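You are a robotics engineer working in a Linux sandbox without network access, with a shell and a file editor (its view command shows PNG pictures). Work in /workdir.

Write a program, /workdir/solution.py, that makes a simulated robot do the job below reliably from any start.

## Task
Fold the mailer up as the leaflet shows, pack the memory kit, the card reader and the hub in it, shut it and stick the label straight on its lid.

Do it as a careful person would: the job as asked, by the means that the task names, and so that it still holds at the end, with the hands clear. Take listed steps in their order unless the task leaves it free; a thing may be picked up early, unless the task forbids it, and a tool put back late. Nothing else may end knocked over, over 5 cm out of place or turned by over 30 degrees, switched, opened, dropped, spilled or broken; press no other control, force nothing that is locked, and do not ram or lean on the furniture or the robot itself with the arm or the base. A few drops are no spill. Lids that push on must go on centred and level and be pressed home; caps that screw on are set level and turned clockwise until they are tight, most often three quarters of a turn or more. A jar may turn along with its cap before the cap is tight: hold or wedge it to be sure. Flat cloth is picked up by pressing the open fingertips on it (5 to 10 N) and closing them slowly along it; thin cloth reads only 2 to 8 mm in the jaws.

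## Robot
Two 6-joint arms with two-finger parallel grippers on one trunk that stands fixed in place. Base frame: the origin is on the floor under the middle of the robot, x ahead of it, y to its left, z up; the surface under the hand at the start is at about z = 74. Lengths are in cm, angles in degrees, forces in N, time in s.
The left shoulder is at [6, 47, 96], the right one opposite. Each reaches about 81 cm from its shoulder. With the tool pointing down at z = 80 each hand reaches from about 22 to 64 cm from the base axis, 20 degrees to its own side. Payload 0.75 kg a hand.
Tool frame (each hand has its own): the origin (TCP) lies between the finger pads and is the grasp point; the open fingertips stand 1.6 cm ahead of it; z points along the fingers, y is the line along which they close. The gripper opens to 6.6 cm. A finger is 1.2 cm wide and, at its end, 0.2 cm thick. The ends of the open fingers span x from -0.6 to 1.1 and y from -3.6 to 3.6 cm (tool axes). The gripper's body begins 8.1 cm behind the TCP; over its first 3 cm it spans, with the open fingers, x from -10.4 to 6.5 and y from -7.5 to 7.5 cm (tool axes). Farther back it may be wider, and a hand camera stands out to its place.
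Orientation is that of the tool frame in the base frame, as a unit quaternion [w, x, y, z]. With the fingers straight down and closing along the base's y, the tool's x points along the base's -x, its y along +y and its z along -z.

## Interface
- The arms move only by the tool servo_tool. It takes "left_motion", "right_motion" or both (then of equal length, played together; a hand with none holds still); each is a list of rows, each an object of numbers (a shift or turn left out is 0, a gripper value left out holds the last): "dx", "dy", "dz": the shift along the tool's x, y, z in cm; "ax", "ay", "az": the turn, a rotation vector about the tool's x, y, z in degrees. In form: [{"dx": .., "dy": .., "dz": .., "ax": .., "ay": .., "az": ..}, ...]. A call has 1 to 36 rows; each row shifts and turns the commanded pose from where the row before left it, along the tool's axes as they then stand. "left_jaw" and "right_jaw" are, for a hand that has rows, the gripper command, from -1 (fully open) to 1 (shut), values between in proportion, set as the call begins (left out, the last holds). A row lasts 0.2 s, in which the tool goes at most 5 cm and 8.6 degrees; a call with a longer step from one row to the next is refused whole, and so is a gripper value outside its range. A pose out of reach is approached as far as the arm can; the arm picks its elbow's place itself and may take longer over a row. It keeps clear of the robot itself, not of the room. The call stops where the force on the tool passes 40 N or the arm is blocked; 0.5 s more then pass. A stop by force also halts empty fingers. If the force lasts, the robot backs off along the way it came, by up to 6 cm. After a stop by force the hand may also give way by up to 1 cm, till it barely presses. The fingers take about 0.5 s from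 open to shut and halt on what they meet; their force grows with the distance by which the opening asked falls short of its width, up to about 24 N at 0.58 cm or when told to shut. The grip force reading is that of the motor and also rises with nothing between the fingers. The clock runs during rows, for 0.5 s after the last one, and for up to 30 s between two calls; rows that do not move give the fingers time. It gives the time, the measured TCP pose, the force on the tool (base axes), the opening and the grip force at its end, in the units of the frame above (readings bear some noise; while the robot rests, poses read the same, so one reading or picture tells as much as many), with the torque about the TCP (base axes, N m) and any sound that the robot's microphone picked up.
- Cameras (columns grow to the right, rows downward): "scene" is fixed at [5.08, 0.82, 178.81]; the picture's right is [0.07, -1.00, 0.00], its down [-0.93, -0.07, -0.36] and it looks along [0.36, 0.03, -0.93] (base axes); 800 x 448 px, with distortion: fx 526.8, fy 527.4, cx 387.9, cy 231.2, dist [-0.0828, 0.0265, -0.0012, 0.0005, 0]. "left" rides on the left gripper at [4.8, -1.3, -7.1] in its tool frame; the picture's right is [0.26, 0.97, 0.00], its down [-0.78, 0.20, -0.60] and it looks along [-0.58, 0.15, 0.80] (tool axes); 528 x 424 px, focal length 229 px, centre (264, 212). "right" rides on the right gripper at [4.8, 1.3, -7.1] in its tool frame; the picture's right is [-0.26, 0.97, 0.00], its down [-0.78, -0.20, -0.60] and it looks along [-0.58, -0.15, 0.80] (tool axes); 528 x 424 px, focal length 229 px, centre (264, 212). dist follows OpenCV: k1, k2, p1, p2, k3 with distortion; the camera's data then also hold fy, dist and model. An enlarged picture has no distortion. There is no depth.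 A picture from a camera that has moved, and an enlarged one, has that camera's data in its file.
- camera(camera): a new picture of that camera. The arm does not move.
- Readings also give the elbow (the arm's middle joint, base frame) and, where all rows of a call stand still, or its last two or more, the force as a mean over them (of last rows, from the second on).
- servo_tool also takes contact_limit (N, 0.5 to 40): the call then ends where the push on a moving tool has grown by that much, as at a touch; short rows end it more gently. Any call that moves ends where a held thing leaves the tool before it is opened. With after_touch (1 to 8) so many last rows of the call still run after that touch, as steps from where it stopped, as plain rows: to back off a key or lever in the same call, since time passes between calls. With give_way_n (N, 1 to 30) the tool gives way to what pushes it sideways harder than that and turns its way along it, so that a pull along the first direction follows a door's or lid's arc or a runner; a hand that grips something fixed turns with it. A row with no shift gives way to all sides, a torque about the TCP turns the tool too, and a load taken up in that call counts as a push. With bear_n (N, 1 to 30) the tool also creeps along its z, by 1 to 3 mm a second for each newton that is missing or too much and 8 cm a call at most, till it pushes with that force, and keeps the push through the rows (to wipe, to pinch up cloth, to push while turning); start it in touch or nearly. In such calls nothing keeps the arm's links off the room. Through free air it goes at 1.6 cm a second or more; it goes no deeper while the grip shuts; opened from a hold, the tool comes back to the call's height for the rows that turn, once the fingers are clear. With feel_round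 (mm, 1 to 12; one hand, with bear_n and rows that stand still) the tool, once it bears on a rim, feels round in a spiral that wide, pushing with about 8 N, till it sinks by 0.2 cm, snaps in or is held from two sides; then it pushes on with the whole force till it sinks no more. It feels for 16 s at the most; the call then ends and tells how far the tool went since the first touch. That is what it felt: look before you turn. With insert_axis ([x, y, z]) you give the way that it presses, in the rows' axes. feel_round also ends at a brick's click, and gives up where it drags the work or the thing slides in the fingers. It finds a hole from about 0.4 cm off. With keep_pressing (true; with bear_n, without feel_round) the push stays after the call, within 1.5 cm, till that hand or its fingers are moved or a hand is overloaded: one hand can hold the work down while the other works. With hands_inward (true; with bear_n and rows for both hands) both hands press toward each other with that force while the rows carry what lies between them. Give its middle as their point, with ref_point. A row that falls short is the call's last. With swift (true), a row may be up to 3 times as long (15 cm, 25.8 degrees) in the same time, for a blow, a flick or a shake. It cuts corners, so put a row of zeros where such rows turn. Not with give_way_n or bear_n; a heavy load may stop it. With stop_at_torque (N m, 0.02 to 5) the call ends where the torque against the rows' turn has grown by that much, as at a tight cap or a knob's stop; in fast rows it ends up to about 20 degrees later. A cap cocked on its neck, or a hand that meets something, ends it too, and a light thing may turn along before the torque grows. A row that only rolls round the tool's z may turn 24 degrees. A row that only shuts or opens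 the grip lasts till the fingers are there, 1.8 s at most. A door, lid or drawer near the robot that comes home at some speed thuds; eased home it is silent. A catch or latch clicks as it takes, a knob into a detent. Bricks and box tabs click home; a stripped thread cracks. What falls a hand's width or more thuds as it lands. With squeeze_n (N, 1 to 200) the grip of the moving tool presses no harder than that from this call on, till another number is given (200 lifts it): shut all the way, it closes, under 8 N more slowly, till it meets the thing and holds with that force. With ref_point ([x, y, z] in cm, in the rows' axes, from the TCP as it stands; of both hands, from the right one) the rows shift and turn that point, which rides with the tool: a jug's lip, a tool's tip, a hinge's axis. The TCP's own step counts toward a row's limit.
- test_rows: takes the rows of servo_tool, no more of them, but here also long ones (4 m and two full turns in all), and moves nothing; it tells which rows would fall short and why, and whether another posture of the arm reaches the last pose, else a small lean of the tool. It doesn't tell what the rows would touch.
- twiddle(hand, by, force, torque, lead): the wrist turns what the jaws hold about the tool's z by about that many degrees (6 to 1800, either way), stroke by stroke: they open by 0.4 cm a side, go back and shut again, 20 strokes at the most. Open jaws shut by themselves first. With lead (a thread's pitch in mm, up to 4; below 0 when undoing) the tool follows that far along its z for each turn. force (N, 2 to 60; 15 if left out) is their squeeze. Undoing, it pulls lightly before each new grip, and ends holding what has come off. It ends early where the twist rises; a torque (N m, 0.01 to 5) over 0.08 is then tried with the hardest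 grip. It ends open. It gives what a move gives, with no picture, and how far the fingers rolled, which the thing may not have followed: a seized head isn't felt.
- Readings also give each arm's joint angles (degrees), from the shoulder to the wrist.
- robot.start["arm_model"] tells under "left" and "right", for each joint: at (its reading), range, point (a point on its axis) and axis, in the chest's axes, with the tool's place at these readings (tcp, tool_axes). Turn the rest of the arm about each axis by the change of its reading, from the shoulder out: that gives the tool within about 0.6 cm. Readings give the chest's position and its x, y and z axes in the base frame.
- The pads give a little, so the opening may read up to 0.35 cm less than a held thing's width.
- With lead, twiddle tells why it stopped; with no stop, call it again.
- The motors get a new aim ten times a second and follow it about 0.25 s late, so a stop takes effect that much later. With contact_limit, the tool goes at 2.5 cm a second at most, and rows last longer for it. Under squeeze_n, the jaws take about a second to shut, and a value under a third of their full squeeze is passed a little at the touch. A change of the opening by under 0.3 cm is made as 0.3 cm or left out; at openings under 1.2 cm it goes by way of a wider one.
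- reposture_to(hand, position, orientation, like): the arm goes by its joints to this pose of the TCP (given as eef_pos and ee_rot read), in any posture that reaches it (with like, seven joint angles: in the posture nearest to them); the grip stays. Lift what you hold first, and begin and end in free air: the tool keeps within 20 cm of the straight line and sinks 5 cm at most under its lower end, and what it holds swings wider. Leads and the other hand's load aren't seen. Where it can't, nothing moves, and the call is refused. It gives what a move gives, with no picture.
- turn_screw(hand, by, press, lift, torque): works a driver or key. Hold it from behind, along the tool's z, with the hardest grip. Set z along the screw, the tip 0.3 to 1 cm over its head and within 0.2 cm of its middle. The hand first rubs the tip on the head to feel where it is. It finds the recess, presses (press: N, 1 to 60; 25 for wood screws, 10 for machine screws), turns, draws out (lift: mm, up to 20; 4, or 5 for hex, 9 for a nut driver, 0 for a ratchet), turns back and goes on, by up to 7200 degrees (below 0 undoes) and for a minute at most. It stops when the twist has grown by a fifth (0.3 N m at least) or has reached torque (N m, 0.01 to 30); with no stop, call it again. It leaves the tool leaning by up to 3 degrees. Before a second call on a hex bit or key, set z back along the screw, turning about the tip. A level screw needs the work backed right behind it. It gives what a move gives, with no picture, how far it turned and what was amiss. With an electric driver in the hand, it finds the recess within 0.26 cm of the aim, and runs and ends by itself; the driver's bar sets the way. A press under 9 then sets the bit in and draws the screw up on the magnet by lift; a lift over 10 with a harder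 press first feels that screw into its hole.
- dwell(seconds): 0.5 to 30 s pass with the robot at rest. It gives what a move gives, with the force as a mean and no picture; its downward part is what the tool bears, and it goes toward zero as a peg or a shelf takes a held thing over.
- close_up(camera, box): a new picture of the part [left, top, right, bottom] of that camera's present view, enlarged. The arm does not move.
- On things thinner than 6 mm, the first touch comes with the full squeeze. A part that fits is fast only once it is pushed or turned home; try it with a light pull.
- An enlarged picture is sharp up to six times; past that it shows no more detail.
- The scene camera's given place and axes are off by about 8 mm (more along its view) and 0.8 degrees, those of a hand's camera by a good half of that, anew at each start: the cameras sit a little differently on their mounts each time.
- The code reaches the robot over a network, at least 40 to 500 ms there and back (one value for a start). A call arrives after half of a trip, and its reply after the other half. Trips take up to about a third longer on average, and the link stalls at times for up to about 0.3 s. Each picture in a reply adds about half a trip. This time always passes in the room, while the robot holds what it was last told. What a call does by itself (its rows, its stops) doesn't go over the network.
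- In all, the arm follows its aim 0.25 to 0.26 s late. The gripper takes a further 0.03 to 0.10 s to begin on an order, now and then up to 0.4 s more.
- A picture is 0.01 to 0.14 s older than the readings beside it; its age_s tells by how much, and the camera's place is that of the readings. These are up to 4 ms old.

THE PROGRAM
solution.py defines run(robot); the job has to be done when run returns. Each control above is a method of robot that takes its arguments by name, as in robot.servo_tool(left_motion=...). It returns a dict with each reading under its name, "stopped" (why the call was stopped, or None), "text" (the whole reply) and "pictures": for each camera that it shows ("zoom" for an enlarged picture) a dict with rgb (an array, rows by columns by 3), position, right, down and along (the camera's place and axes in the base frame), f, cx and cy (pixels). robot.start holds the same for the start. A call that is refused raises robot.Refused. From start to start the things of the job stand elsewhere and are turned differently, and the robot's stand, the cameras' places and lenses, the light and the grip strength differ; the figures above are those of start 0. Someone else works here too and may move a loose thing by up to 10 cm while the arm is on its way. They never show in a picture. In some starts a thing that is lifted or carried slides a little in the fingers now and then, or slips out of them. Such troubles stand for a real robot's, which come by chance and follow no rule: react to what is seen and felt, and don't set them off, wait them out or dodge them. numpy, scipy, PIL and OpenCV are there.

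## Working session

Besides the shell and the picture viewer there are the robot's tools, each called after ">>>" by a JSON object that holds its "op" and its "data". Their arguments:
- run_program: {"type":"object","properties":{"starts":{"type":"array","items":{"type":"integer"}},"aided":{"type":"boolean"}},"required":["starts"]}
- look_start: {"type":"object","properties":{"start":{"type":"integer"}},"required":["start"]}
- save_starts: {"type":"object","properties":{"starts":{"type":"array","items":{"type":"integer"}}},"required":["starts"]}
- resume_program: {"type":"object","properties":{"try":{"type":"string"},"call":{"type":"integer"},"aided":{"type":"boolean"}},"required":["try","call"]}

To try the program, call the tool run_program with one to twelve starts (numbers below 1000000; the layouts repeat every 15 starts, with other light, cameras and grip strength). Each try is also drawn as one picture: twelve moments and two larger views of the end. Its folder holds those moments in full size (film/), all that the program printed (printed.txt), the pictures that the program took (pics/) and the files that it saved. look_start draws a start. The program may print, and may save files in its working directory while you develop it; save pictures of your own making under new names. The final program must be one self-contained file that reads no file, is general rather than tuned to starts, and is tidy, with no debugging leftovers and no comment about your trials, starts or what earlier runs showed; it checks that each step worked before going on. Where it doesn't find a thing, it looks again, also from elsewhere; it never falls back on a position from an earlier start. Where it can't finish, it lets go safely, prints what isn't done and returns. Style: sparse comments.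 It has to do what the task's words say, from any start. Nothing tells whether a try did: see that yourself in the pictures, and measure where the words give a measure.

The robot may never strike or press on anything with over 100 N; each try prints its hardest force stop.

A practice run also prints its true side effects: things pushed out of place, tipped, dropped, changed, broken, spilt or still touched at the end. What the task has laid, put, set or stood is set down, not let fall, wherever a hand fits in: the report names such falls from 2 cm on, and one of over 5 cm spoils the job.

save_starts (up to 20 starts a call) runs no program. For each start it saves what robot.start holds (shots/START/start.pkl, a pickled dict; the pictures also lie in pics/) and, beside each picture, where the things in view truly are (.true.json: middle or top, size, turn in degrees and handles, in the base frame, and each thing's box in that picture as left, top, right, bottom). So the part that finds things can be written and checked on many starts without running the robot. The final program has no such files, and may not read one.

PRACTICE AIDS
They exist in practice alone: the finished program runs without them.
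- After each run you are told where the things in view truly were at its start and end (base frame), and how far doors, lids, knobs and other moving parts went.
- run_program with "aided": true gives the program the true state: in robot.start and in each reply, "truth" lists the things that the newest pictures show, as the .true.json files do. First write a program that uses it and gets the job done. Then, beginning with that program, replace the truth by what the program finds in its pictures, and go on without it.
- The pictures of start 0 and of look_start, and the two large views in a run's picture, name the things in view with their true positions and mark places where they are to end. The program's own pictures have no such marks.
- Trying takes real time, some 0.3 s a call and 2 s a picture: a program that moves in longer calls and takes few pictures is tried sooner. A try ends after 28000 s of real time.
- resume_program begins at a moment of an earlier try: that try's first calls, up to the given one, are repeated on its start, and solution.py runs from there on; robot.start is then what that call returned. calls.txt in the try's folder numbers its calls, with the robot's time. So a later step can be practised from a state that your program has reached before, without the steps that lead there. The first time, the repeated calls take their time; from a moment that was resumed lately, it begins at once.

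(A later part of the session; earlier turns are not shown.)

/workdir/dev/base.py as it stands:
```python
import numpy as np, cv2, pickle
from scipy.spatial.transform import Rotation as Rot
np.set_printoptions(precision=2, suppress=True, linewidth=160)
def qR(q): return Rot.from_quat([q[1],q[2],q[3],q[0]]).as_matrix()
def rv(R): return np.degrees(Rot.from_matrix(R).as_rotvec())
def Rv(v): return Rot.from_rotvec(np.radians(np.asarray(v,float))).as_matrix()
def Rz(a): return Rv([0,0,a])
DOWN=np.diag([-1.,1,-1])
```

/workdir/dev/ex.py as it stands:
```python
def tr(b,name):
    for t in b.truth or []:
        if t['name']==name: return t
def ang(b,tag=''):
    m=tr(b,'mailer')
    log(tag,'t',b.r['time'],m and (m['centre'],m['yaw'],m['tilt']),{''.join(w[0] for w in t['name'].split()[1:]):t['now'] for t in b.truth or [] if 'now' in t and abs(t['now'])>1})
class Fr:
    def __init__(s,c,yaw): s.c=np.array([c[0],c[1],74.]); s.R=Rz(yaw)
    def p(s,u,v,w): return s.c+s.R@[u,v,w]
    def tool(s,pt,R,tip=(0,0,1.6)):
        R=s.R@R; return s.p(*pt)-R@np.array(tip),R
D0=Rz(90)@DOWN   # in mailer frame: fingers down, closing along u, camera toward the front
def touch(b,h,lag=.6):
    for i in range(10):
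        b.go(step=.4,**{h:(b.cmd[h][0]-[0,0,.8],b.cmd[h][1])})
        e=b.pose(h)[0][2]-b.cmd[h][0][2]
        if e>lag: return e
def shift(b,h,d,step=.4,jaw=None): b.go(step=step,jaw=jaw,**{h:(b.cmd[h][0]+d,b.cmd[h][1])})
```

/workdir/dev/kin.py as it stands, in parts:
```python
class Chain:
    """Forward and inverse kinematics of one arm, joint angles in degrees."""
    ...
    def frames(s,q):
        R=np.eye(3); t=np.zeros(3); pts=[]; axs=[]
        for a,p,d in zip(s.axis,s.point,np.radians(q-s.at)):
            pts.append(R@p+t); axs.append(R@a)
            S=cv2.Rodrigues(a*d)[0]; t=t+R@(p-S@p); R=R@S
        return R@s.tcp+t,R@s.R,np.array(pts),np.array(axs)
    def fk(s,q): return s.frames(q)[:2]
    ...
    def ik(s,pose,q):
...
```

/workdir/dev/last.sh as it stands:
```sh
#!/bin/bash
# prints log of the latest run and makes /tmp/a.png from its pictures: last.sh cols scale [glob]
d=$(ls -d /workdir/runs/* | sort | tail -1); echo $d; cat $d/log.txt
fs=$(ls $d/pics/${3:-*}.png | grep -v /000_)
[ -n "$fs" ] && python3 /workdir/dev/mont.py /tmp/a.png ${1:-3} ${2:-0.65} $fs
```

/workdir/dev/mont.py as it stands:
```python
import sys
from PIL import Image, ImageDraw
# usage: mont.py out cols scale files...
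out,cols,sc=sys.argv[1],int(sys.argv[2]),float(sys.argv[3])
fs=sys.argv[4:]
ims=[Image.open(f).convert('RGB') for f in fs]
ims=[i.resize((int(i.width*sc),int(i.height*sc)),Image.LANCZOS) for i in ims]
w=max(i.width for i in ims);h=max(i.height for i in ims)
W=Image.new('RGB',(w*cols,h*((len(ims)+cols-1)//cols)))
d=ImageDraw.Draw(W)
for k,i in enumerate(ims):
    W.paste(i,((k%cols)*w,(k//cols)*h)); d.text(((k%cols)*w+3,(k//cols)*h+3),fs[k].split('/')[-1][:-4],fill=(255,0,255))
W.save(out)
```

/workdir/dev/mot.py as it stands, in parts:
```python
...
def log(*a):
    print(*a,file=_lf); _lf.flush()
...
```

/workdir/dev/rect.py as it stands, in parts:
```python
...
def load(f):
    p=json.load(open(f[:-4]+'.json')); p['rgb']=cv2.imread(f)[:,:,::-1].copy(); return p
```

>>> {"op": "run_program", "data": {"starts": [3], "aided": true}}

```text
start 3: the program ran to its end; ended at 25 s after 23 calls; force stops 2, the hardest at 41 N; side effects: post mailer is still touched; post mailer right inner is still touched; picture: runs/007_start3/film.png
truly, at the start (base frame, cm): mailer middle [35.4, 11.3, 74.1], turned -87.0 degrees; memory kit middle [45.4, 42.0, 75.2], turned 82.0 degrees; mailer inside top [35.8, 11.3, 74.3], turned -87.0 degrees; card reader middle [52.9, 40.9, 75.2], turned 82.0 degrees; hub middle [60.5, 39.9, 75.2], turned 82.0 degrees; label middle [32.9, -32.3, 81.5], turned -95.0 degrees; mailer right outer wall middle [35.9, -1.3, 74.1], turned to -0.0 degrees (shut 90.0, open 0.0); mailer right wall top middle [36.1, -4.8, 74.1], turned to 0.0 degrees (shut 90.0, open 0.0); mailer right inner wall middle [36.2, -8.4, 74.1], turned to 0.0 degrees (shut 90.0, open 0.0); mailer right front ear middle [27.4, -0.4, 74.1], turned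 to -0.0 degrees (shut 90.0, open 0.0); mailer right back ear middle [44.4, 0.3, 74.1], turned to 0.0 degrees (shut 90.0, open 0.0); mailer left inner wall middle [34.5, 31.0, 74.1], turned to 0.0 degrees (shut 90.0, open 0.0); mailer left wall top middle [34.6, 27.5, 74.1], turned to 0.0 degrees (shut 90.0, open 0.0); order tray middle [52.9, 40.9, 74.4], turned 82.0 degrees; mailer left back ear middle [43.3, 23.1, 74.1], turned to 0.0 degrees (shut 90.0, open 0.0); mailer front wall middle [26.7, 10.9, 74.1], turned to 0.0 degrees (shut 90.0, open 0.0)
truly, at the end (base frame, cm): mailer middle [36.2, 12.7, 74.2], turned -87.0 degrees; memory kit middle [45.4, 42.0, 75.2], turned 82.0 degrees; mailer inside top [36.6, 12.7, 74.3], turned -87.0 degrees; card reader middle [52.9, 40.9, 75.2], turned 82.0 degrees; hub middle [60.5, 39.9, 75.2], turned 82.0 degrees; label middle [32.9, -32.3, 81.5], turned -95.0 degrees; mailer right inner wall middle [37.3, -7.0, 74.1], turned to -0.0 degrees (shut 90.0, open 0.0); mailer right wall top middle [37.1, -3.5, 74.2], turned to -0.0 degrees (shut 90.0, open 0.0); mailer front wall middle [27.6, 12.2, 74.2], turned to 0.0 degrees (shut 90.0, open 0.0); mailer back wall middle [44.8, 13.2, 74.2], turned to -0.0 degrees (shut 90.0, open 0.0); mailer right outer wall middle [36.9, 0.1, 74.2], turned to 0.0 degrees (shut 90.0, open 0.0); mailer left outer wall middle [35.5, 25.3, 74.2], turned to 0.0 degrees (shut 90.0, open 0.0); mailer left front ear middle [27.0, 23.6, 74.2], turned to 0.0 degrees (shut 90.0, open 0.0); mailer left back ear middle [44.0, 24.5, 74.2], turned to 0.0 degrees (shut 90.0, open 0.0); mailer right front ear middle [28.3, 0.9, 74.2], turned to 0.0 degrees (shut 90.0, open 0.0); mailer right back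 ear middle [45.3, 1.8, 74.2], turned to 0.0 degrees (shut 90.0, open 0.0)
truly, parts that move: mailer right outer wall turns from 90 (shut) to 0 (open) degrees: -0 at the start, -0 to -0 on the way, 0 at the end; mailer right wall top turns from 90 (shut) to 0 (open) degrees: 0 at the start, 0 to 0 on the way, -0 at the end; mailer right inner wall turns from 90 (shut) to 0 (open) degrees: 0 at the start, 0 to 0 on the way, -0 at the end; mailer right front ear turns from 90 (shut) to 0 (open) degrees: -0 at the start, -0 to -0 on the way, 0 at the end; mailer right back ear turns from 90 (shut) to 0 (open) degrees: 0 at the start, 0 to 0 on the way, 0 at the end; mailer left inner wall turns from 90 (shut) to 0 (open) degrees: 0 at the start, 0 to 0 on the way, -0 at the end; mailer left wall top turns from 90 (shut) to 0 (open) degrees: 0 at the start, 0 to 0 on the way, -0 at the end; mailer left back ear turns from 90 (shut) to 0 (open) degrees: 0 at the start, 0 to 0 on the way, 0 at the end
```

```bash
/workdir/dev/last.sh 3 1
```

```text
/workdir/runs/007_start3
STOP stopped in row 2 (left hand): the force on the tool passed its limit at 40 N (the readings are from after the stop); the commanded pose is now the measured one 
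left [-2.08  0.79  0.43] [-3.   -0.   -1.04]
right [25.22 -0.61 -0.14] [25.  -0.  -1.2]
down t 15.9 ([36.1, 10.3, 74.1], -87.0, 0) {}
    [25.22 -0.61 -0.14] [25.  -0.  -1.2] [-9.8, -12.6, 22.7]
STOP stopped in row 3 (right hand): the force on the tool passed its limit at 41 N (the readings are from after the stop); the commanded pose is now the measured one 
push t 17.7 ([36.1, 10.3, 74.1], -87.0, 0) {}
    [25.19 -0.56 -0.07] [25.23 -0.   -1.2 ] [1.2, 0.2, 1.8]
push t 19.4 ([36.1, 10.3, 74.1], -87.0, 0) {}
    [25.12 -0.47 -0.1 ] [24.03 -0.   -1.2 ] [-7.5, -11.6, 7.1]
push t 21.0 ([36.2, 10.4, 74.1], -87.0, 0) {}
    [23.47 -0.4   0.07] [22.83  0.   -1.2 ] [-5.3, -6.3, 4.9]
push t 22.7 ([36.2, 11.9, 74.2], -87.0, 0) {}
    [22.04 -0.17  0.11] [21.63  0.   -1.2 ] [-4.1, -4.7, 6.4]
push t 24.5 ([36.2, 12.7, 74.2], -87.0, 0) {}
    [20.82 -0.26  0.21] [20.43  0.   -1.2 ] [-5.3, -6.2, 6.4]
```

View /tmp/a.png

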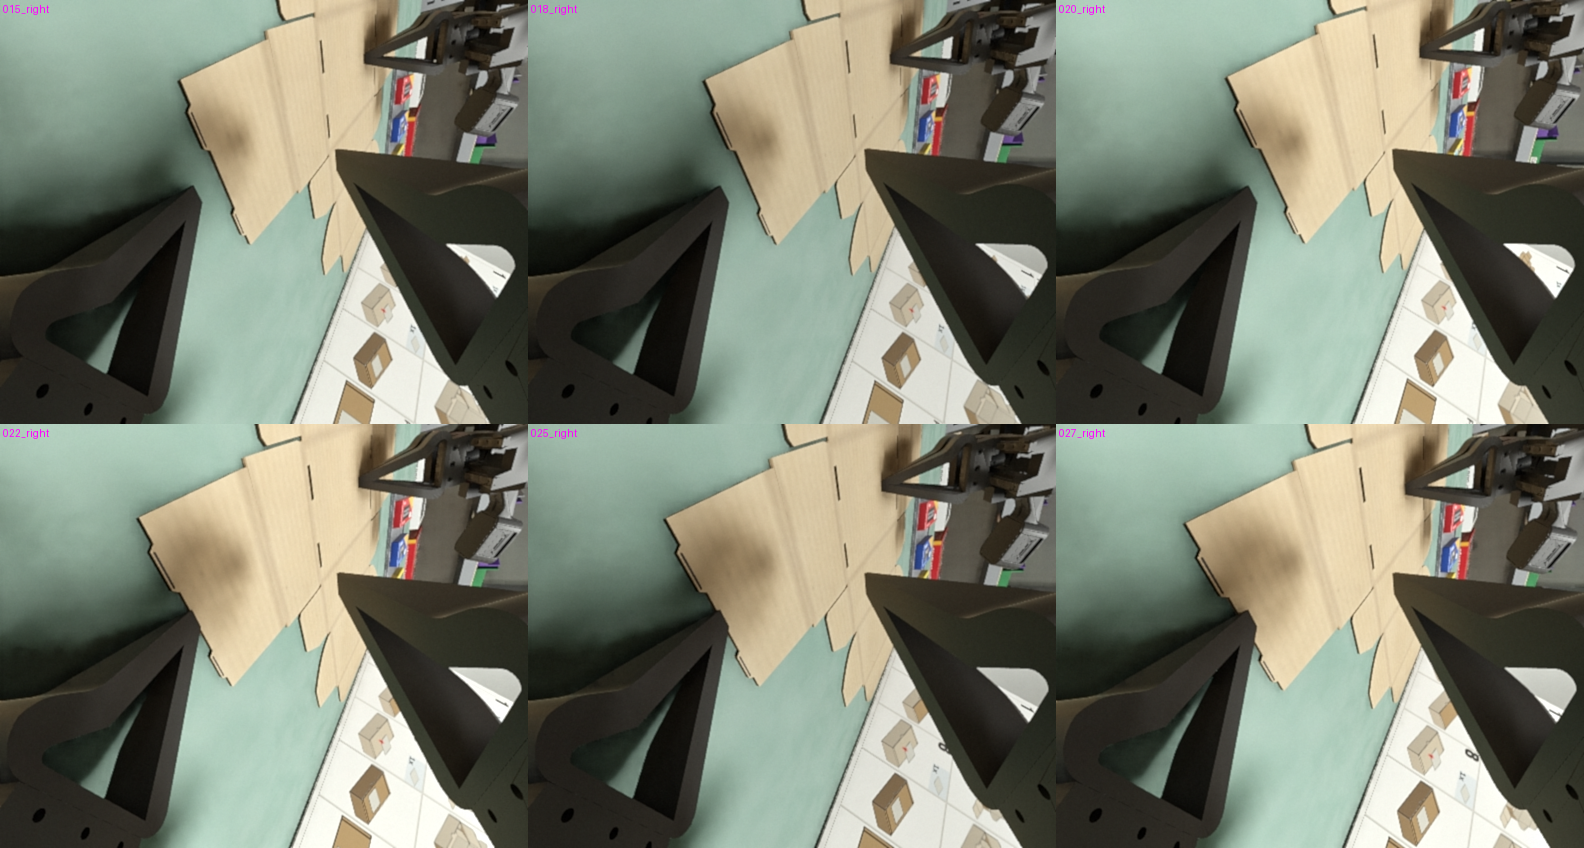

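```bash
cd /workdir; cat > /tmp/an.py <<'E'
exec(open('/workdir/dev/base.py').read()); exec(open('/workdir/dev/kin.py').read())
from scipy.optimize import least_squares
L=pickle.load(open('/workdir/runs/005_start2/log.pkl','rb')); st=pickle.load(open('/workdir/shots/2/start.pkl','rb'))
K=[0,1,3,4,5,6]
for h in ('left','right'):
    c=Chain(st['arm_model'][h],np.array(st['chest position']))
    p0=np.array(st[h+'_eef_pos'])+[0,0,.5]
    data=[]
    for l in L:
        if h not in l['paths']: continue
        r=l['r']; q=np.array(r[h+'_joint angles'])[K]
        q=c.ik((np.array(r[h+'_eef_pos']),qR(r[h+'_ee_rot'])),q)*.5+q*.5
        p,R,pts,axs=c.frames(q)
        Jp=np.cross(axs,p-pts)/100
        el=pts[2]; wr=pts[4]; g=np.array([0,0,-1.])
        lev=np.array([[np.cross(x-pts[j],g)@axs[j]/100*(j<=m) for x,m in((el,1),(wr,3),(p-R[:,2]*12,5))] for j in range(6)])
        data.append((q,l['cmd'][h],Jp,axs,lev,np.array(r[h+'_force']),np.array(r[h+'_ft_torque']),c.ik(l['cmd'][h],q)-c.ik(l['paths'][h][-2],q) if len(l['paths'][h])>1 else np.zeros(6)))
    def errs(x):
        S=Rv(x[3:6]); return np.array([q-c.ik((p0+x[:3]+S@(cm[0]-p0),S@cm[1]),q) for q,cm,*_ in data])
    E0=errs(np.zeros(6)); dE=np.array([(errs(.3*e)-E0)/.3 for e in np.eye(6)])
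    for mode in ('full','pos'):
        def res(x,out=False):
            E=np.radians(E0+np.tensordot(x[:6],dE,1)); o=[];o2=[]
            for e,d in zip(E,data):
                tau=x[6:12]*e+d[4]@x[12:15]
                if mode=='full': w=np.linalg.solve(np.c_[d[2],d[3]],tau); o.append(w[:3]-d[5]); o2.append(w[3:]-d[6])
                else: o.append(np.linalg.pinv(d[2])@tau-d[5])
            return np.concatenate(o)
        s=least_squares(res,np.r_[np.zeros(6),43,265,227,78,37,10,0,0,0])
        print(h,mode,s.x,'rms',s.fun.std(),np.std([d[5] for d in data]))
    D=np.array([d[7] for d in data]); G=np.array([d[4] for d in data])
    def res(x):
        E=E0+np.tensordot(x[:6],dE,1); m=np.abs(D)>.5
        return ((E+x[6:12]*np.sign(D)-np.degrees((G@x[12:15])/[43,265,227,78,37,10.4]))*m).ravel()
    s=least_squares(res,np.zeros(15),loss='soft_l1',f_scale=.1); print(s.x,s.fun.reshape(-1,6).std(0))
E
python3 /tmp/an.py
```

```text
left full [    0.15    -0.05     0.22     0.58    -0.02    -0.47    27.83   113.16    98.5    -23.72   -15.79    15.47    -3.19  9024.05 -9026.95] rms 1.0712194697576547 3.76305273522973
left pos [     0.07      0.03      0.6      -0.9      -0.45     -0.32     65.39     82.28    258.82     61.91    102.73 -19514.63      4.22     16.93    -23.85] rms 1.5996207397705127 3.76305273522973
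[ 0.13 -0.08 -0.09  0.4   0.34 -0.33  0.28  0.56  0.53  0.25  0.18  0.38  2.5   6.83 -0.58] [0.08 0.09 0.13 0.15 0.14 0.18]
right full [   -0.15    -0.19     0.09     0.3      0.26     0.58    52.38   108.33   104.24    15.29   -29.35   -10.61    -4.85  3288.75 -3288.92] rms 1.1292434664611517 3.946762763005174
right pos [   -0.29    -0.25     2.13     2.31    -2.       0.61    62.58    91.24   256.4     48.93    90.92 12405.61     7.64    -4.71    -5.63] rms 1.5116596447570545 3.946762763005174
[-0.12 -0.14  0.43  0.63 -0.03  0.6   0.37  0.61  0.54  0.3   0.18  0.32  6.24  3.3   2.5 ] [0.11 0.09 0.13 0.15 0.16 0.29]
```

```bash
cd /workdir
cat > dev/mot.py <<'E'
import re
LOG=[]
_lf=open('log.txt','w')
def log(*a):
    print(*a,file=_lf); _lf.flush()
FRICTION=np.array([.3,.58,.53,.28,.18,.36])
STIFF=np.radians([43,265,227,78,37,10.4])
HANDS=('left','right')
class Arm:
    def __init__(s,name,start):
        s.name=name; s.chain=Chain(start['arm_model'][name],np.array(start['chest position']))
        s.read(start); s.aim=s.q.copy(); s.slip=np.array([0,-1.,0,0,0,0]); s.force=np.zeros(3); s.tip=np.array([0,0,1.6])
        s.cmd=s.chain.fk(s.command(s.aim))
    def read(s,r):
        q=np.array(r[s.name+'_joint angles'])[[0,1,3,4,5,6]]
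        s.meas=np.array(r[s.name+'_eef_pos']),qR(r[s.name+'_ee_rot'])
        s.q=.5*(q+s.chain.ik(s.meas,q)); s.width=r[s.name+'_grip_width']
    def command(s,q):
        p,R,pts,axs=s.chain.frames(q)
        def torque(x,f,n=6): return np.einsum('ij,ij->i',np.cross(x-pts,f),axs)/100*(np.arange(6)<n)
        sag=torque(pts[2],[0,0,-4.],2)+torque(pts[4],[0,0,-5.],4)+torque(p-12*R[:,2],[0,0,-1.])
        return q+FRICTION*s.slip+(torque(p+R@s.tip,s.force)-sag)/STIFF
    def step(s,pose,force):
        q=s.chain.ik(pose,s.aim); s.slip=np.clip(s.slip+(q-s.aim)/.12,-1,1); s.aim=q; s.force=force
        p,R=s.cmd; s.cmd=s.chain.fk(s.command(q))
        return dict(zip(('dx','dy','dz','ax','ay','az'),map(float,(*(R.T@(s.cmd[0]-p)),*rv(R.T@s.cmd[1])))))
    def pose(s): return s.chain.fk(s.aim)
class Bot:
    def __init__(s,robot):
        s.robot=robot; s.r=robot.start; s.arm={h:Arm(h,s.r) for h in HANDS}; s.scene=s.r['pictures'].get('scene')
    def pose(s,h): return s.arm[h].meas
    def aim(s,h): return s.arm[h].pose()
    def play(s,paths,jaw=None,force={},free=False,**kw):
        n=max(len(v) for v in paths.values())
        paths={h:list(v)+[v[-1]]*(n-len(v)) for h,v in paths.items()}
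        f0={h:s.arm[h].force.copy() for h in paths}
        for i in range(0,n,36):
            a={}
            for h,v in paths.items():
                f1=np.array(force.get(h,f0[h]),float)
                a[h+'_motion']=[s.arm[h].step(v[k],f0[h]+(f1-f0[h])*min(1,(k+1)/min(n,4))) for k in range(i,min(n,i+36))]
            a.update({h+'_jaw':j for h,j in (jaw or {}).items()})
            s.r=s.robot.servo_tool(**a,**kw); st=s.r['stopped']
            for arm in s.arm.values(): arm.read(s.r)
            LOG.append(dict(r={k:v for k,v in s.r.items() if k!='pictures'},arm={h:(a.aim.copy(),a.slip.copy(),a.force.copy(),a.cmd,a.q) for h,a in s.arm.items()},moved=list(paths),free=free))
            extra=[l for l in s.r['text'].split('\n') if not re.match(r'(time|left_|right_|chest|left joints|right joints|truth)',l)]
            if extra: log('  !!',s.r['time'],extra)
            if st:
                for h in paths:
                    a=s.arm[h]; a.cmd=a.meas; a.aim=a.q.copy(); a.force=np.zeros(3)
                return st
        if free:
            for h in paths:
                a=s.arm[h]; a.cmd=a.chain.fk(a.command(a.aim)+.6*(a.q-a.aim)*(np.abs(a.slip)>.99))
    def line(s,a,b,step=3.,turn=6.,n=None):
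        d=rv(a[1].T@b[1])
        n=n or max(2,int(np.ceil(max(np.linalg.norm(b[0]-a[0])/step,np.linalg.norm(d)/turn))))
        return [(a[0]+(b[0]-a[0])*t,a[1]@Rv(d*t)) for t in np.arange(1,n+1)/n]
    def go(s,step=3.,jaw=None,force={},free=False,kw={},turn=6.,**to):
        to={h:(np.array(v[0],float),v[1]) for h,v in to.items()}
        n=max(len(s.line(s.aim(h),v,step,turn)) for h,v in to.items())
        return s.play({h:s.line(s.aim(h),v,n=n) for h,v in to.items()},jaw,force,free,**kw)
    def grip(s,**j): s.play({h:[s.aim(h)]*3 for h in j},j)
    def press(s,**f): s.play({h:[s.aim(h)]*4 for h in f},force=f)
    def pic(s,c):
        r=s.robot.camera(camera=c); s.truth=r.get('truth'); p=r['pictures'][c]
        LOG.append(dict(pic=c,r={k:v for k,v in s.r.items() if k!='pictures'},cam=p,truth=s.truth)); return p
    def zoom(s,P,size,c='scene'):
        cam=s.scene
        d=np.array(P)-cam['position']; z=d@cam['along']; x=cam['cx']+cam['f']*d@cam['right']/z; y=cam['cy']+cam['f']*d@cam['down']/z
        h=min(cam['f']*size/z/2,223); w=h*800/448
        x=np.clip(x,w,800-w); y=np.clip(y,h,448-h)
        r=s.robot.close_up(camera=c,box=[int(x-w),int(y-h),int(x+w),int(y+h)]); s.truth=r.get('truth'); return r['pictures']['zoom']
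    def save(s): pickle.dump(LOG,open('log.pkl','wb'))
E
python3 - <<'E'
s=open('/workdir/dev/ex.py').read()
s=s[:s.index('def touch')]+'''
def shift(b,h,d,step=.4,**k): b.go(step=step,**k,**{h:(b.aim(h)[0]+d,b.aim(h)[1])})
def where(b,F,h):
    t=b.arm[h].tip; p,S=b.pose(h); a=b.aim(h)
    return F.R.T@(p+S@t-F.c),F.R.T@(a[0]+a[1]@t-F.c),b.arm[h].q-b.arm[h].aim,b.r[h+'_force']
'''
open('/workdir/dev/ex.py','w').write(s)
E
cat > dev/e3.py <<'E'
def run(robot):
    b=Bot(robot); F=Fr([35.4,11.3],-86.7)
    look=lambda tag:(b.pic('right'),ang(b,tag),log('   ',*where(b,F,'right')))
    RL=Rv([0,-20,0])@D0
    RR=Rv([0,60,0])@D0; tip=np.array((0,-3.4,1.6)); b.arm['right'].tip=tip
    b.go(left=F.tool((-3,0,12),RL),right=F.tool((25,0,12),RR,tip),jaw=dict(left=1),free=True)
    for z in (7,3,1.5):
        b.go(left=F.tool((-3,0,z),RL),right=F.tool((25,0,z),RR,tip),free=True,step=1)
        for h in HANDS: log(h,*where(b,F,h))
    b.go(left=F.tool((-3,0,.3),RL),right=F.tool((25,0,0),RR,tip),step=.4)
    for h in HANDS: log(h,*where(b,F,h))
    for f in (5,10,15):
        b.press(left=(0,0,-f),right=(0,0,-3))
        for h in HANDS: log(h,*where(b,F,h))
    look('down')
    for i in range(5):
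        shift(b,'right',F.R@[-1.2,0,0]); look('push')
    b.save()
E
cat > dev/mk.sh <<'E'
cd /workdir/dev; cat base.py kin.py mot.py ex.py $@ > ../solution.py
E
sh dev/mk.sh e3.py
```

```text
(no output)
```

>>> {"op": "run_program", "data": {"starts": [3], "aided": true}}

```text
start 3: the program ran to its end; ended at 23 s after 19 calls; force stops 0; side effects: post mailer is still touched; post mailer right inner is still touched; picture: runs/008_start3/film.png
truly, at the start (base frame, cm): mailer middle [35.4, 11.3, 74.1], turned -87.0 degrees; memory kit middle [45.4, 42.0, 75.2], turned 82.0 degrees; mailer inside top [35.8, 11.3, 74.3], turned -87.0 degrees; card reader middle [52.9, 40.9, 75.2], turned 82.0 degrees; hub middle [60.5, 39.9, 75.2], turned 82.0 degrees; label middle [32.9, -32.3, 81.5], turned -95.0 degrees; mailer right outer wall middle [35.9, -1.3, 74.1], turned to -0.0 degrees (shut 90.0, open 0.0); mailer right wall top middle [36.1, -4.8, 74.1], turned to 0.0 degrees (shut 90.0, open 0.0); mailer right inner wall middle [36.2, -8.4, 74.1], turned to 0.0 degrees (shut 90.0, open 0.0); mailer right front ear middle [27.4, -0.4, 74.1], turned to -0.0 degrees (shut 90.0, open 0.0); mailer right back ear middle [44.4, 0.3, 74.1], turned to 0.0 degrees (shut 90.0, open 0.0); mailer left inner wall middle [34.5, 31.0, 74.1], turned to 0.0 degrees (shut 90.0, open 0.0); mailer left wall top middle [34.6, 27.5, 74.1], turned to 0.0 degrees (shut 90.0, open 0.0); order tray middle [52.9, 40.9, 74.4], turned 82.0 degrees; mailer left back ear middle [43.3, 23.1, 74.1], turned to 0.0 degrees (shut 90.0, open 0.0); mailer front wall middle [26.7, 10.9, 74.1], turned to 0.0 degrees (shut 90.0, open 0.0)
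truly, at the end (base frame, cm): mailer middle [35.6, 12.0, 74.1], turned -85.0 degrees; memory kit middle [45.4, 42.0, 75.2], turned 82.0 degrees; mailer inside top [36.0, 12.1, 74.3], turned -85.0 degrees; card reader middle [52.9, 40.9, 75.2], turned 82.0 degrees; hub middle [60.5, 39.9, 75.2], turned 82.0 degrees; label middle [32.9, -32.3, 81.5], turned -95.0 degrees; mailer right inner wall middle [37.3, -7.6, 74.2], turned to 0.0 degrees (shut 90.0, open 0.0); mailer right wall top middle [37.0, -4.1, 74.2], turned to -0.0 degrees (shut 90.0, open 0.0); mailer front wall middle [27.0, 11.3, 74.2], turned to 0.0 degrees (shut 90.0, open 0.0); mailer left outer wall middle [34.6, 24.6, 74.2], turned to 0.0 degrees (shut 90.0, open 0.0); mailer back wall middle [44.3, 12.8, 74.2], turned to 0.0 degrees (shut 90.0, open 0.0); mailer right outer wall middle [36.7, -0.5, 74.2], turned to 0.0 degrees (shut 90.0, open 0.0); mailer left front ear middle [26.2, 22.7, 74.2], turned to 0.0 degrees (shut 90.0, open 0.0); mailer left back ear middle [43.1, 24.1, 74.2], turned to 0.0 degrees (shut 90.0, open 0.0); mailer left wall top middle [34.3, 28.2, 74.2], turned to -0.0 degrees (shut 90.0, open 0.0); mailer right back ear middle [45.0, 1.4, 74.2], turned to 0.0 degrees (shut 90.0, open 0.0)
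truly, parts that move: mailer right outer wall turns from 90 (shut) to 0 (open) degrees: -0 at the start, -0 to -0 on the way, 0 at the end; mailer right wall top turns from 90 (shut) to 0 (open) degrees: 0 at the start, 0 to 0 on the way, -0 at the end; mailer right inner wall turns from 90 (shut) to 0 (open) degrees: 0 at the start, 0 to 0.1 on the way, 0 at the end; mailer right front ear turns from 90 (shut) to 0 (open) degrees: -0 at the start, -0 to -0 on the way, -0 at the end; mailer right back ear turns from 90 (shut) to 0 (open) degrees: 0 at the start, 0 to 0 on the way, 0 at the end; mailer left inner wall turns from 90 (shut) to 0 (open) degrees: 0 at the start, 0 to 0 on the way, 0 at the end; mailer left wall top turns from 90 (shut) to 0 (open) degrees: 0 at the start, 0 to 0 on the way, -0 at the end; mailer left back ear turns from 90 (shut) to 0 (open) degrees: 0 at the start, 0 to 0 on the way, 0 at the end
```

```bash
/workdir/dev/last.sh 3 .8
```

```text
/workdir/runs/008_start3
left [-2.91  0.03  6.87] [-3. -0.  7.] [ 0.16  0.44 -0.56 -0.59  0.41  0.82] [1.5, 0.0, 3.2]
right [25.13 -0.08  6.69] [25. -0.  7.] [-0.14  0.4   0.2   0.24  0.04 -0.1 ] [-0.5, -1.0, 3.7]
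left [-2.84 -0.07  2.84] [-3. -0.  3.] [ 0.25  0.34 -0.21 -0.05 -0.12 -0.13] [1.1, -0.9, 2.6]
right [25.08  0.08  2.99] [25. -0.  3.] [-0.14  0.04  0.01  0.06 -0.02  0.03] [-5.1, -2.8, 4.2]
left [-2.84 -0.17  1.42] [-3.  -0.   1.5] [ 0.28  0.13 -0.03  0.29 -0.11 -0.59] [1.2, -1.8, 3.5]
right [25.    0.13  1.44] [25.  -0.   1.5] [-0.13  0.23 -0.2   0.21  0.13 -0.1 ] [-4.4, -1.9, 3.9]
  !! 9.3 ['the right wrist leant on something, up to 9 N']
left [-2.97 -0.15  0.39] [-3.  -0.   0.3] [ 0.05 -0.19  0.14  0.42  0.24 -0.41] [-2.5, 2.2, 5.7]
right [25.04  0.12  0.26] [25. -0. -0.] [-0.17 -0.33  0.14  0.11  0.19 -0.13] [-7.1, -3.8, 7.5]
  !! 10.9 ['the right wrist leant on something, up to 19 N']
left [-2.92 -0.06  0.37] [-3.  -0.   0.3] [ 0.12 -0.1   0.08  0.3  -0.05 -0.39] [-1.5, 2.6, 9.7]
right [25.05  0.15  0.2 ] [25. -0. -0.] [-0.13 -0.33  0.05 -0.03 -0.07 -0.24] [-6.1, -3.2, 6.7]
  !! 12.4 ['the right wrist leant on something, up to 19 N']
left [-2.91 -0.05  0.36] [-3.  -0.   0.3] [ 0.05 -0.09  0.11  0.6  -0.11 -0.5 ] [-0.6, 0.4, 13.5]
right [25.07  0.17  0.18] [25. -0. -0.] [-0.12 -0.35  0.06  0.   -0.19 -0.28] [-5.1, -4.8, 7.7]
  !! 14.0 ['the right wrist leant on something, up to 18 N']
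left [-2.92 -0.05  0.35] [-3.  -0.   0.3] [ 0.15 -0.08  0.01  0.09 -0.02  0.09] [-2.5, 2.2, 16.7]
right [25.06  0.17  0.18] [25. -0. -0.] [-0.06 -0.35  0.06  0.01 -0.24 -0.28] [-5.6, -2.9, 8.4]
down t 14.0 ([35.4, 11.3, 74.1], -87.0, 0) {}
    [25.06  0.17  0.18] [25. -0. -0.] [-0.06 -0.35  0.06  0.01 -0.24 -0.28] [-5.6, -2.9, 8.4]
  !! 15.6 ['the right wrist leant on something, up to 29 N']
push t 15.6 ([35.4, 11.3, 74.1], -87.0, 0) {}
    [24.96  0.54  0.02] [23.8 -0.  -0. ] [-1.46 -0.71  0.9  -0.18 -0.7   0.12] [-10.9, -12.0, 11.9]
  !! 17.3 ['the right wrist leant on something, up to 26 N']
push t 17.3 ([35.4, 11.3, 74.1], -87.0, 0) {}
    [24.07  1.14 -0.1 ] [22.6 -0.  -0. ] [-2.18 -0.25  0.31 -0.4  -0.56  0.67] [-7.7, -16.1, 15.4]
  !! 19.0 ['the right wrist leant on something, up to 9 N']
push t 19.0 ([35.4, 11.3, 74.1], -87.0, 0) {}
    [23.3   1.55 -0.1 ] [21.4 -0.  -0. ] [-2.81 -0.33  0.45 -0.33 -0.69  0.68] [-6.4, -20.5, 17.1]
push t 20.7 ([35.5, 11.6, 74.1], -87.0, 0) {}
    [22.45  2.07 -0.08] [20.2 -0.  -0. ] [-3.28 -0.46  0.43 -0.23 -1.13  0.37] [-5.7, -19.5, 14.6]
push t 22.3 ([35.6, 12.0, 74.1], -85.0, 0) {}
    [21.94  2.74 -0.1 ] [19. -0. -0.] [-4.32 -0.56  0.56 -0.13 -1.2   0.17] [-5.4, -23.1, 16.1]
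```

View /tmp/a.png

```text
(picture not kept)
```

```bash
cd /workdir
cat >> dev/ex.py <<'E'
def resume(robot,run_dir):
    import glob
    L=pickle.load(open(glob.glob('/workdir/runs/%s*/log.pkl'%run_dir)[0],'rb'))
    b=Bot.__new__(Bot); b.robot=robot; b.r=robot.start
    st=pickle.load(open('/workdir/shots/%s/start.pkl'%glob.glob('/workdir/runs/%s*'%run_dir)[0].split('start')[-1],'rb'))
    b.arm={h:Arm(h,st) for h in HANDS}; b.scene=st['pictures']['scene']
    l=[l for l in L if 'arm' in l and l['r']['time']<=robot.start.get('time',1e9)+.01][-1]
    for h,a in b.arm.items():
        a.aim,a.slip,a.force,a.cmd,_=l['arm'][h]; a.read(l['r'])
    b.r=l['r']; LOG.append(l)
    return b
E
cat > dev/e3.py <<'E'
def run(robot):
    import os
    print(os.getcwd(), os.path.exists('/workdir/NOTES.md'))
    b=Bot(robot); F=Fr([35.4,11.3],-86.7)
    look=lambda tag:(b.pic('right'),ang(b,tag),log('   ',*where(b,F,'right')))
    RL=Rv([0,-20,0])@D0
    RR=Rv([0,40,0])@D0; tip=np.array((0,-3.4,1.6)); b.arm['right'].tip=tip
    b.go(left=F.tool((-3,0,12),RL),right=F.tool((23.5,0,12),RR,tip),jaw=dict(left=1),free=True)
    for z in (7,3,1.5):
        b.go(left=F.tool((-3,0,z),RL),right=F.tool((23.5,0,z),RR,tip),free=True,step=1)
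    b.go(left=F.tool((-3,0,.3),RL),right=F.tool((23.5,0,-.1),RR,tip),step=.4)
    b.press(left=(0,0,-20),right=(0,0,-1))
    look('down')
    b.go(right=F.tool((22.3,0,-.1),RR,tip),step=.3,force=dict(right=F.R@[-6,0,-1])); look('push')
    for z in (.4,1,2,3):
        b.go(right=F.tool((22.3-z*.3,0,z),RR,tip),step=.2,force=dict(right=F.R@[-6,0,0] if z<.5 else [0,0,0])); look('lift')
    b.save()
E
sh dev/mk.sh e3.py
```

```text
(no output)
```

>>> {"op": "run_program", "data": {"starts": [3], "aided": true}}

```text
start 3: the program ran to its end; ended at 21 s after 17 calls; force stops 0; side effects: post mailer is still touched; picture: runs/009_start3/film.png
truly, at the start (base frame, cm): mailer middle [35.4, 11.3, 74.1], turned -87.0 degrees; memory kit middle [45.4, 42.0, 75.2], turned 82.0 degrees; mailer inside top [35.8, 11.3, 74.3], turned -87.0 degrees; card reader middle [52.9, 40.9, 75.2], turned 82.0 degrees; hub middle [60.5, 39.9, 75.2], turned 82.0 degrees; label middle [32.9, -32.3, 81.5], turned -95.0 degrees; mailer right outer wall middle [35.9, -1.3, 74.1], turned to -0.0 degrees (shut 90.0, open 0.0); mailer right wall top middle [36.1, -4.8, 74.1], turned to 0.0 degrees (shut 90.0, open 0.0); mailer right inner wall middle [36.2, -8.4, 74.1], turned to 0.0 degrees (shut 90.0, open 0.0); mailer right front ear middle [27.4, -0.4, 74.1], turned to -0.0 degrees (shut 90.0, open 0.0); mailer right back ear middle [44.4, 0.3, 74.1], turned to 0.0 degrees (shut 90.0, open 0.0); mailer left inner wall middle [34.5, 31.0, 74.1], turned to 0.0 degrees (shut 90.0, open 0.0); mailer left wall top middle [34.6, 27.5, 74.1], turned to 0.0 degrees (shut 90.0, open 0.0); order tray middle [52.9, 40.9, 74.4], turned 82.0 degrees; mailer left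 back ear middle [43.3, 23.1, 74.1], turned to 0.0 degrees (shut 90.0, open 0.0); mailer front wall middle [26.7, 10.9, 74.1], turned to 0.0 degrees (shut 90.0, open 0.0)
truly, at the end (base frame, cm): mailer middle [35.4, 11.4, 74.1], turned -87.0 degrees; memory kit middle [45.4, 42.0, 75.2], turned 82.0 degrees; mailer inside top [35.8, 11.5, 74.3], turned -87.0 degrees; card reader middle [52.9, 40.9, 75.2], turned 82.0 degrees; hub middle [60.5, 39.9, 75.2], turned 82.0 degrees; label middle [32.9, -32.3, 81.5], turned -95.0 degrees; mailer right inner wall middle [36.3, -8.2, 74.3], turned to 1.3 degrees (shut 90.0, open 0.0); mailer right wall top middle [36.2, -4.7, 74.2], turned to 1.2 degrees (shut 90.0, open 0.0); mailer front wall middle [26.8, 11.0, 74.2], turned to 0.0 degrees (shut 90.0, open 0.0); mailer left outer wall middle [34.8, 24.0, 74.2], turned to 0.0 degrees (shut 90.0, open 0.0); mailer back wall middle [44.0, 11.9, 74.1], turned to 0.0 degrees (shut 90.0, open 0.0); mailer right outer wall middle [36.0, -1.1, 74.1], turned to -0.0 degrees (shut 90.0, open 0.0); mailer left front ear middle [26.3, 22.4, 74.2], turned to 0.0 degrees (shut 90.0, open 0.0); mailer left back ear middle [43.3, 23.2, 74.2], turned to 0.0 degrees (shut 90.0, open 0.0); mailer left wall top middle [34.6, 27.6, 74.2], turned to -0.0 degrees (shut 90.0, open 0.0); mailer right back ear middle [44.4, 0.5, 74.2], turned to 0.0 degrees (shut 90.0, open 0.0)
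truly, parts that move: mailer right outer wall turns from 90 (shut) to 0 (open) degrees: -0 at the start, -0 to 0.8 on the way, -0 at the end; mailer right wall top turns from 90 (shut) to 0 (open) degrees: 0 at the start, 0 to 1.4 on the way, 1.2 at the end; mailer right inner wall turns from 90 (shut) to 0 (open) degrees: 0 at the start, 0 to 1.4 on the way, 1.3 at the end; mailer right front ear turns from 90 (shut) to 0 (open) degrees: -0 at the start, -0 to -0 on the way, -0 at the end; mailer right back ear turns from 90 (shut) to 0 (open) degrees: 0 at the start, 0 to 0 on the way, 0 at the end; mailer left inner wall turns from 90 (shut) to 0 (open) degrees: 0 at the start, 0 to 0 on the way, 0 at the end; mailer left wall top turns from 90 (shut) to 0 (open) degrees: 0 at the start, 0 to 0 on the way, -0 at the end; mailer left back ear turns from 90 (shut) to 0 (open) degrees: 0 at the start, 0 to 0 on the way, 0 at the end
/workdir/runs/009_start3 True
```

```bash
/workdir/dev/last.sh 3 .8
```

```text
/workdir/runs/009_start3
down t 10.5 ([35.4, 11.3, 74.1], -87.0, 0) {}
    [23.37  0.18 -0.07] [23.5 -0.  -0.1] [-0.11  0.24 -0.44 -0.03  0.31 -0.02] [-5.4, -4.4, 5.0]
push t 12.6 ([35.4, 11.4, 74.1], -87.0, 0) {}
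    [22.51 -0.3  -0.08] [22.3 -0.  -0.1] [ 0.01 -0.28  0.26 -1.22  0.39  0.54] [-7.4, -20.6, 8.5]
lift t 14.2 ([35.4, 11.4, 74.1], -87.0, 0) {}
    [22.51 -0.27 -0.04] [22.18 -0.    0.4 ] [-0.11  0.38  0.19 -0.78  0.21 -0.11] [1.3, -12.9, -5.8]
lift t 16.3 ([35.4, 11.4, 74.1], -87.0, 0) {'riw': 1.3, 'rwt': 1.2}
    [22.51 -0.17  0.43] [22. -0.  1.] [-0.38  0.59 -0.09 -1.58  0.39  0.84] [-1.3, -6.3, -4.6]
lift t 18.5 ([35.4, 11.4, 74.1], -87.0, 0) {'riw': 1.3, 'rwt': 1.2}
    [21.56 -0.2   1.91] [21.7 -0.   2. ] [ 0.17  0.23 -0.16 -0.19  0.4  -0.22] [-0.4, -2.2, -4.3]
lift t 20.9 ([35.4, 11.4, 74.1], -87.0, 0) {'riw': 1.3, 'rwt': 1.2}
    [21.17 -0.17  3.01] [21.4 -0.   3. ] [ 0.21  0.19 -0.4  -0.49  0.55  0.27] [-1.3, -0.4, -5.4]
```

View /tmp/a.png

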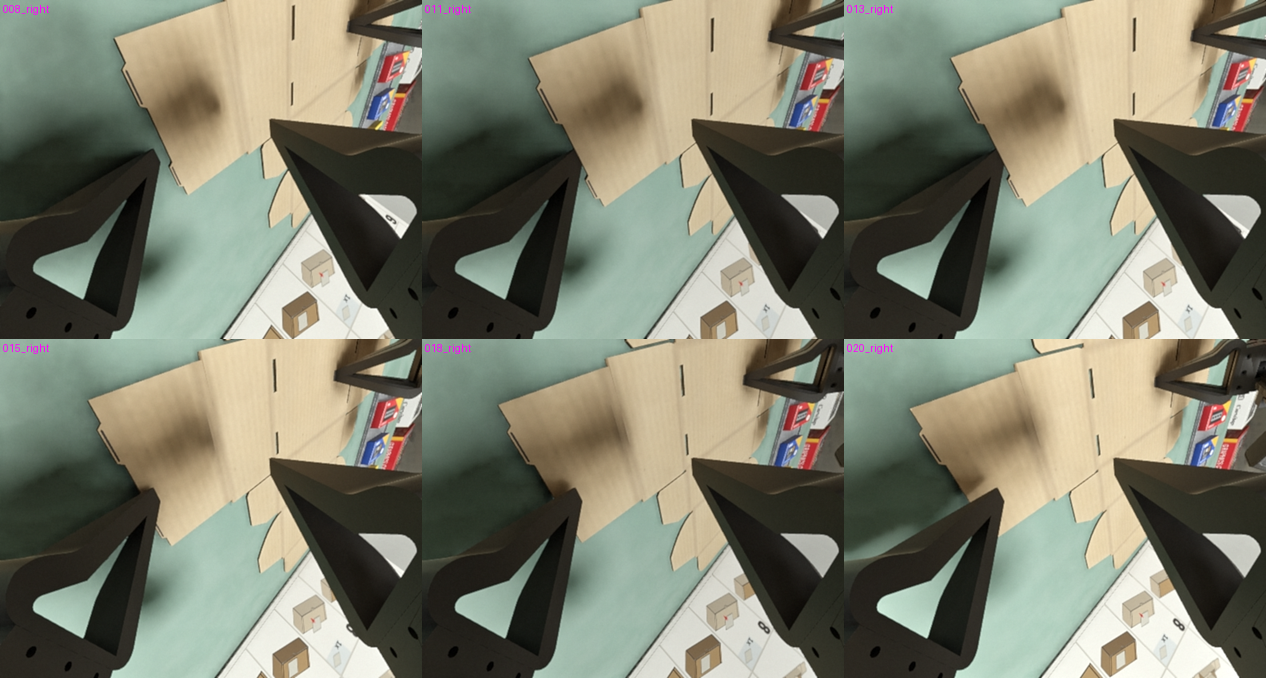

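```bash
cd /workdir; cat runs/009*/calls.txt | tr '\n' ';'; cat > dev/e3.py <<'E'
def run(robot):
    b=resume(robot,'009'); F=Fr([35.4,11.4],-86.7)
    look=lambda tag:(b.pic('right'),ang(b,tag),log('   ',*where(b,F,'right')[:2]))
    RR=Rv([0,40,0])@D0; tip=np.array((0,-3.4,1.6)); b.arm['right'].tip=tip
    for z in (.8,1.6,2.4):
        b.go(right=F.tool((22.3-z*z*.06,0,z),RR,tip),step=.2,force=dict(right=F.R@[-5,0,0])); look('lift')
    b.go(right=F.tool((24,0,2.4),RR,tip),step=.5,force=dict(right=[0,0,0])); look('back')
    b.go(right=F.tool((24,0,.2),RR,tip),step=.5)
    b.go(right=F.tool((20,0,.2),RR,tip),step=.5); look('under')
    b.go(right=F.tool((17,0,1),RR,tip),step=.5)
    b.go(right=F.tool((15,0,3),RR,tip),step=.5); look('up')
    b.go(right=F.tool((22,0,3),RR,tip),step=.7); look('back')
    b.save()
E
sh dev/mk.sh e3.py
```

```text
1 2.5 s servo_tool;2 4.3 s servo_tool;3 6.0 s servo_tool;4 7.2 s servo_tool;5 8.9 s servo_tool;6 10.5 s servo_tool;7 10.7 s camera;8 12.6 s servo_tool;9 12.8 s camera;10 14.2 s servo_tool;11 14.5 s camera;12 16.3 s servo_tool;13 16.5 s camera;14 18.5 s servo_tool;15 18.8 s camera;16 20.9 s servo_tool;17 21.1 s camera;
```

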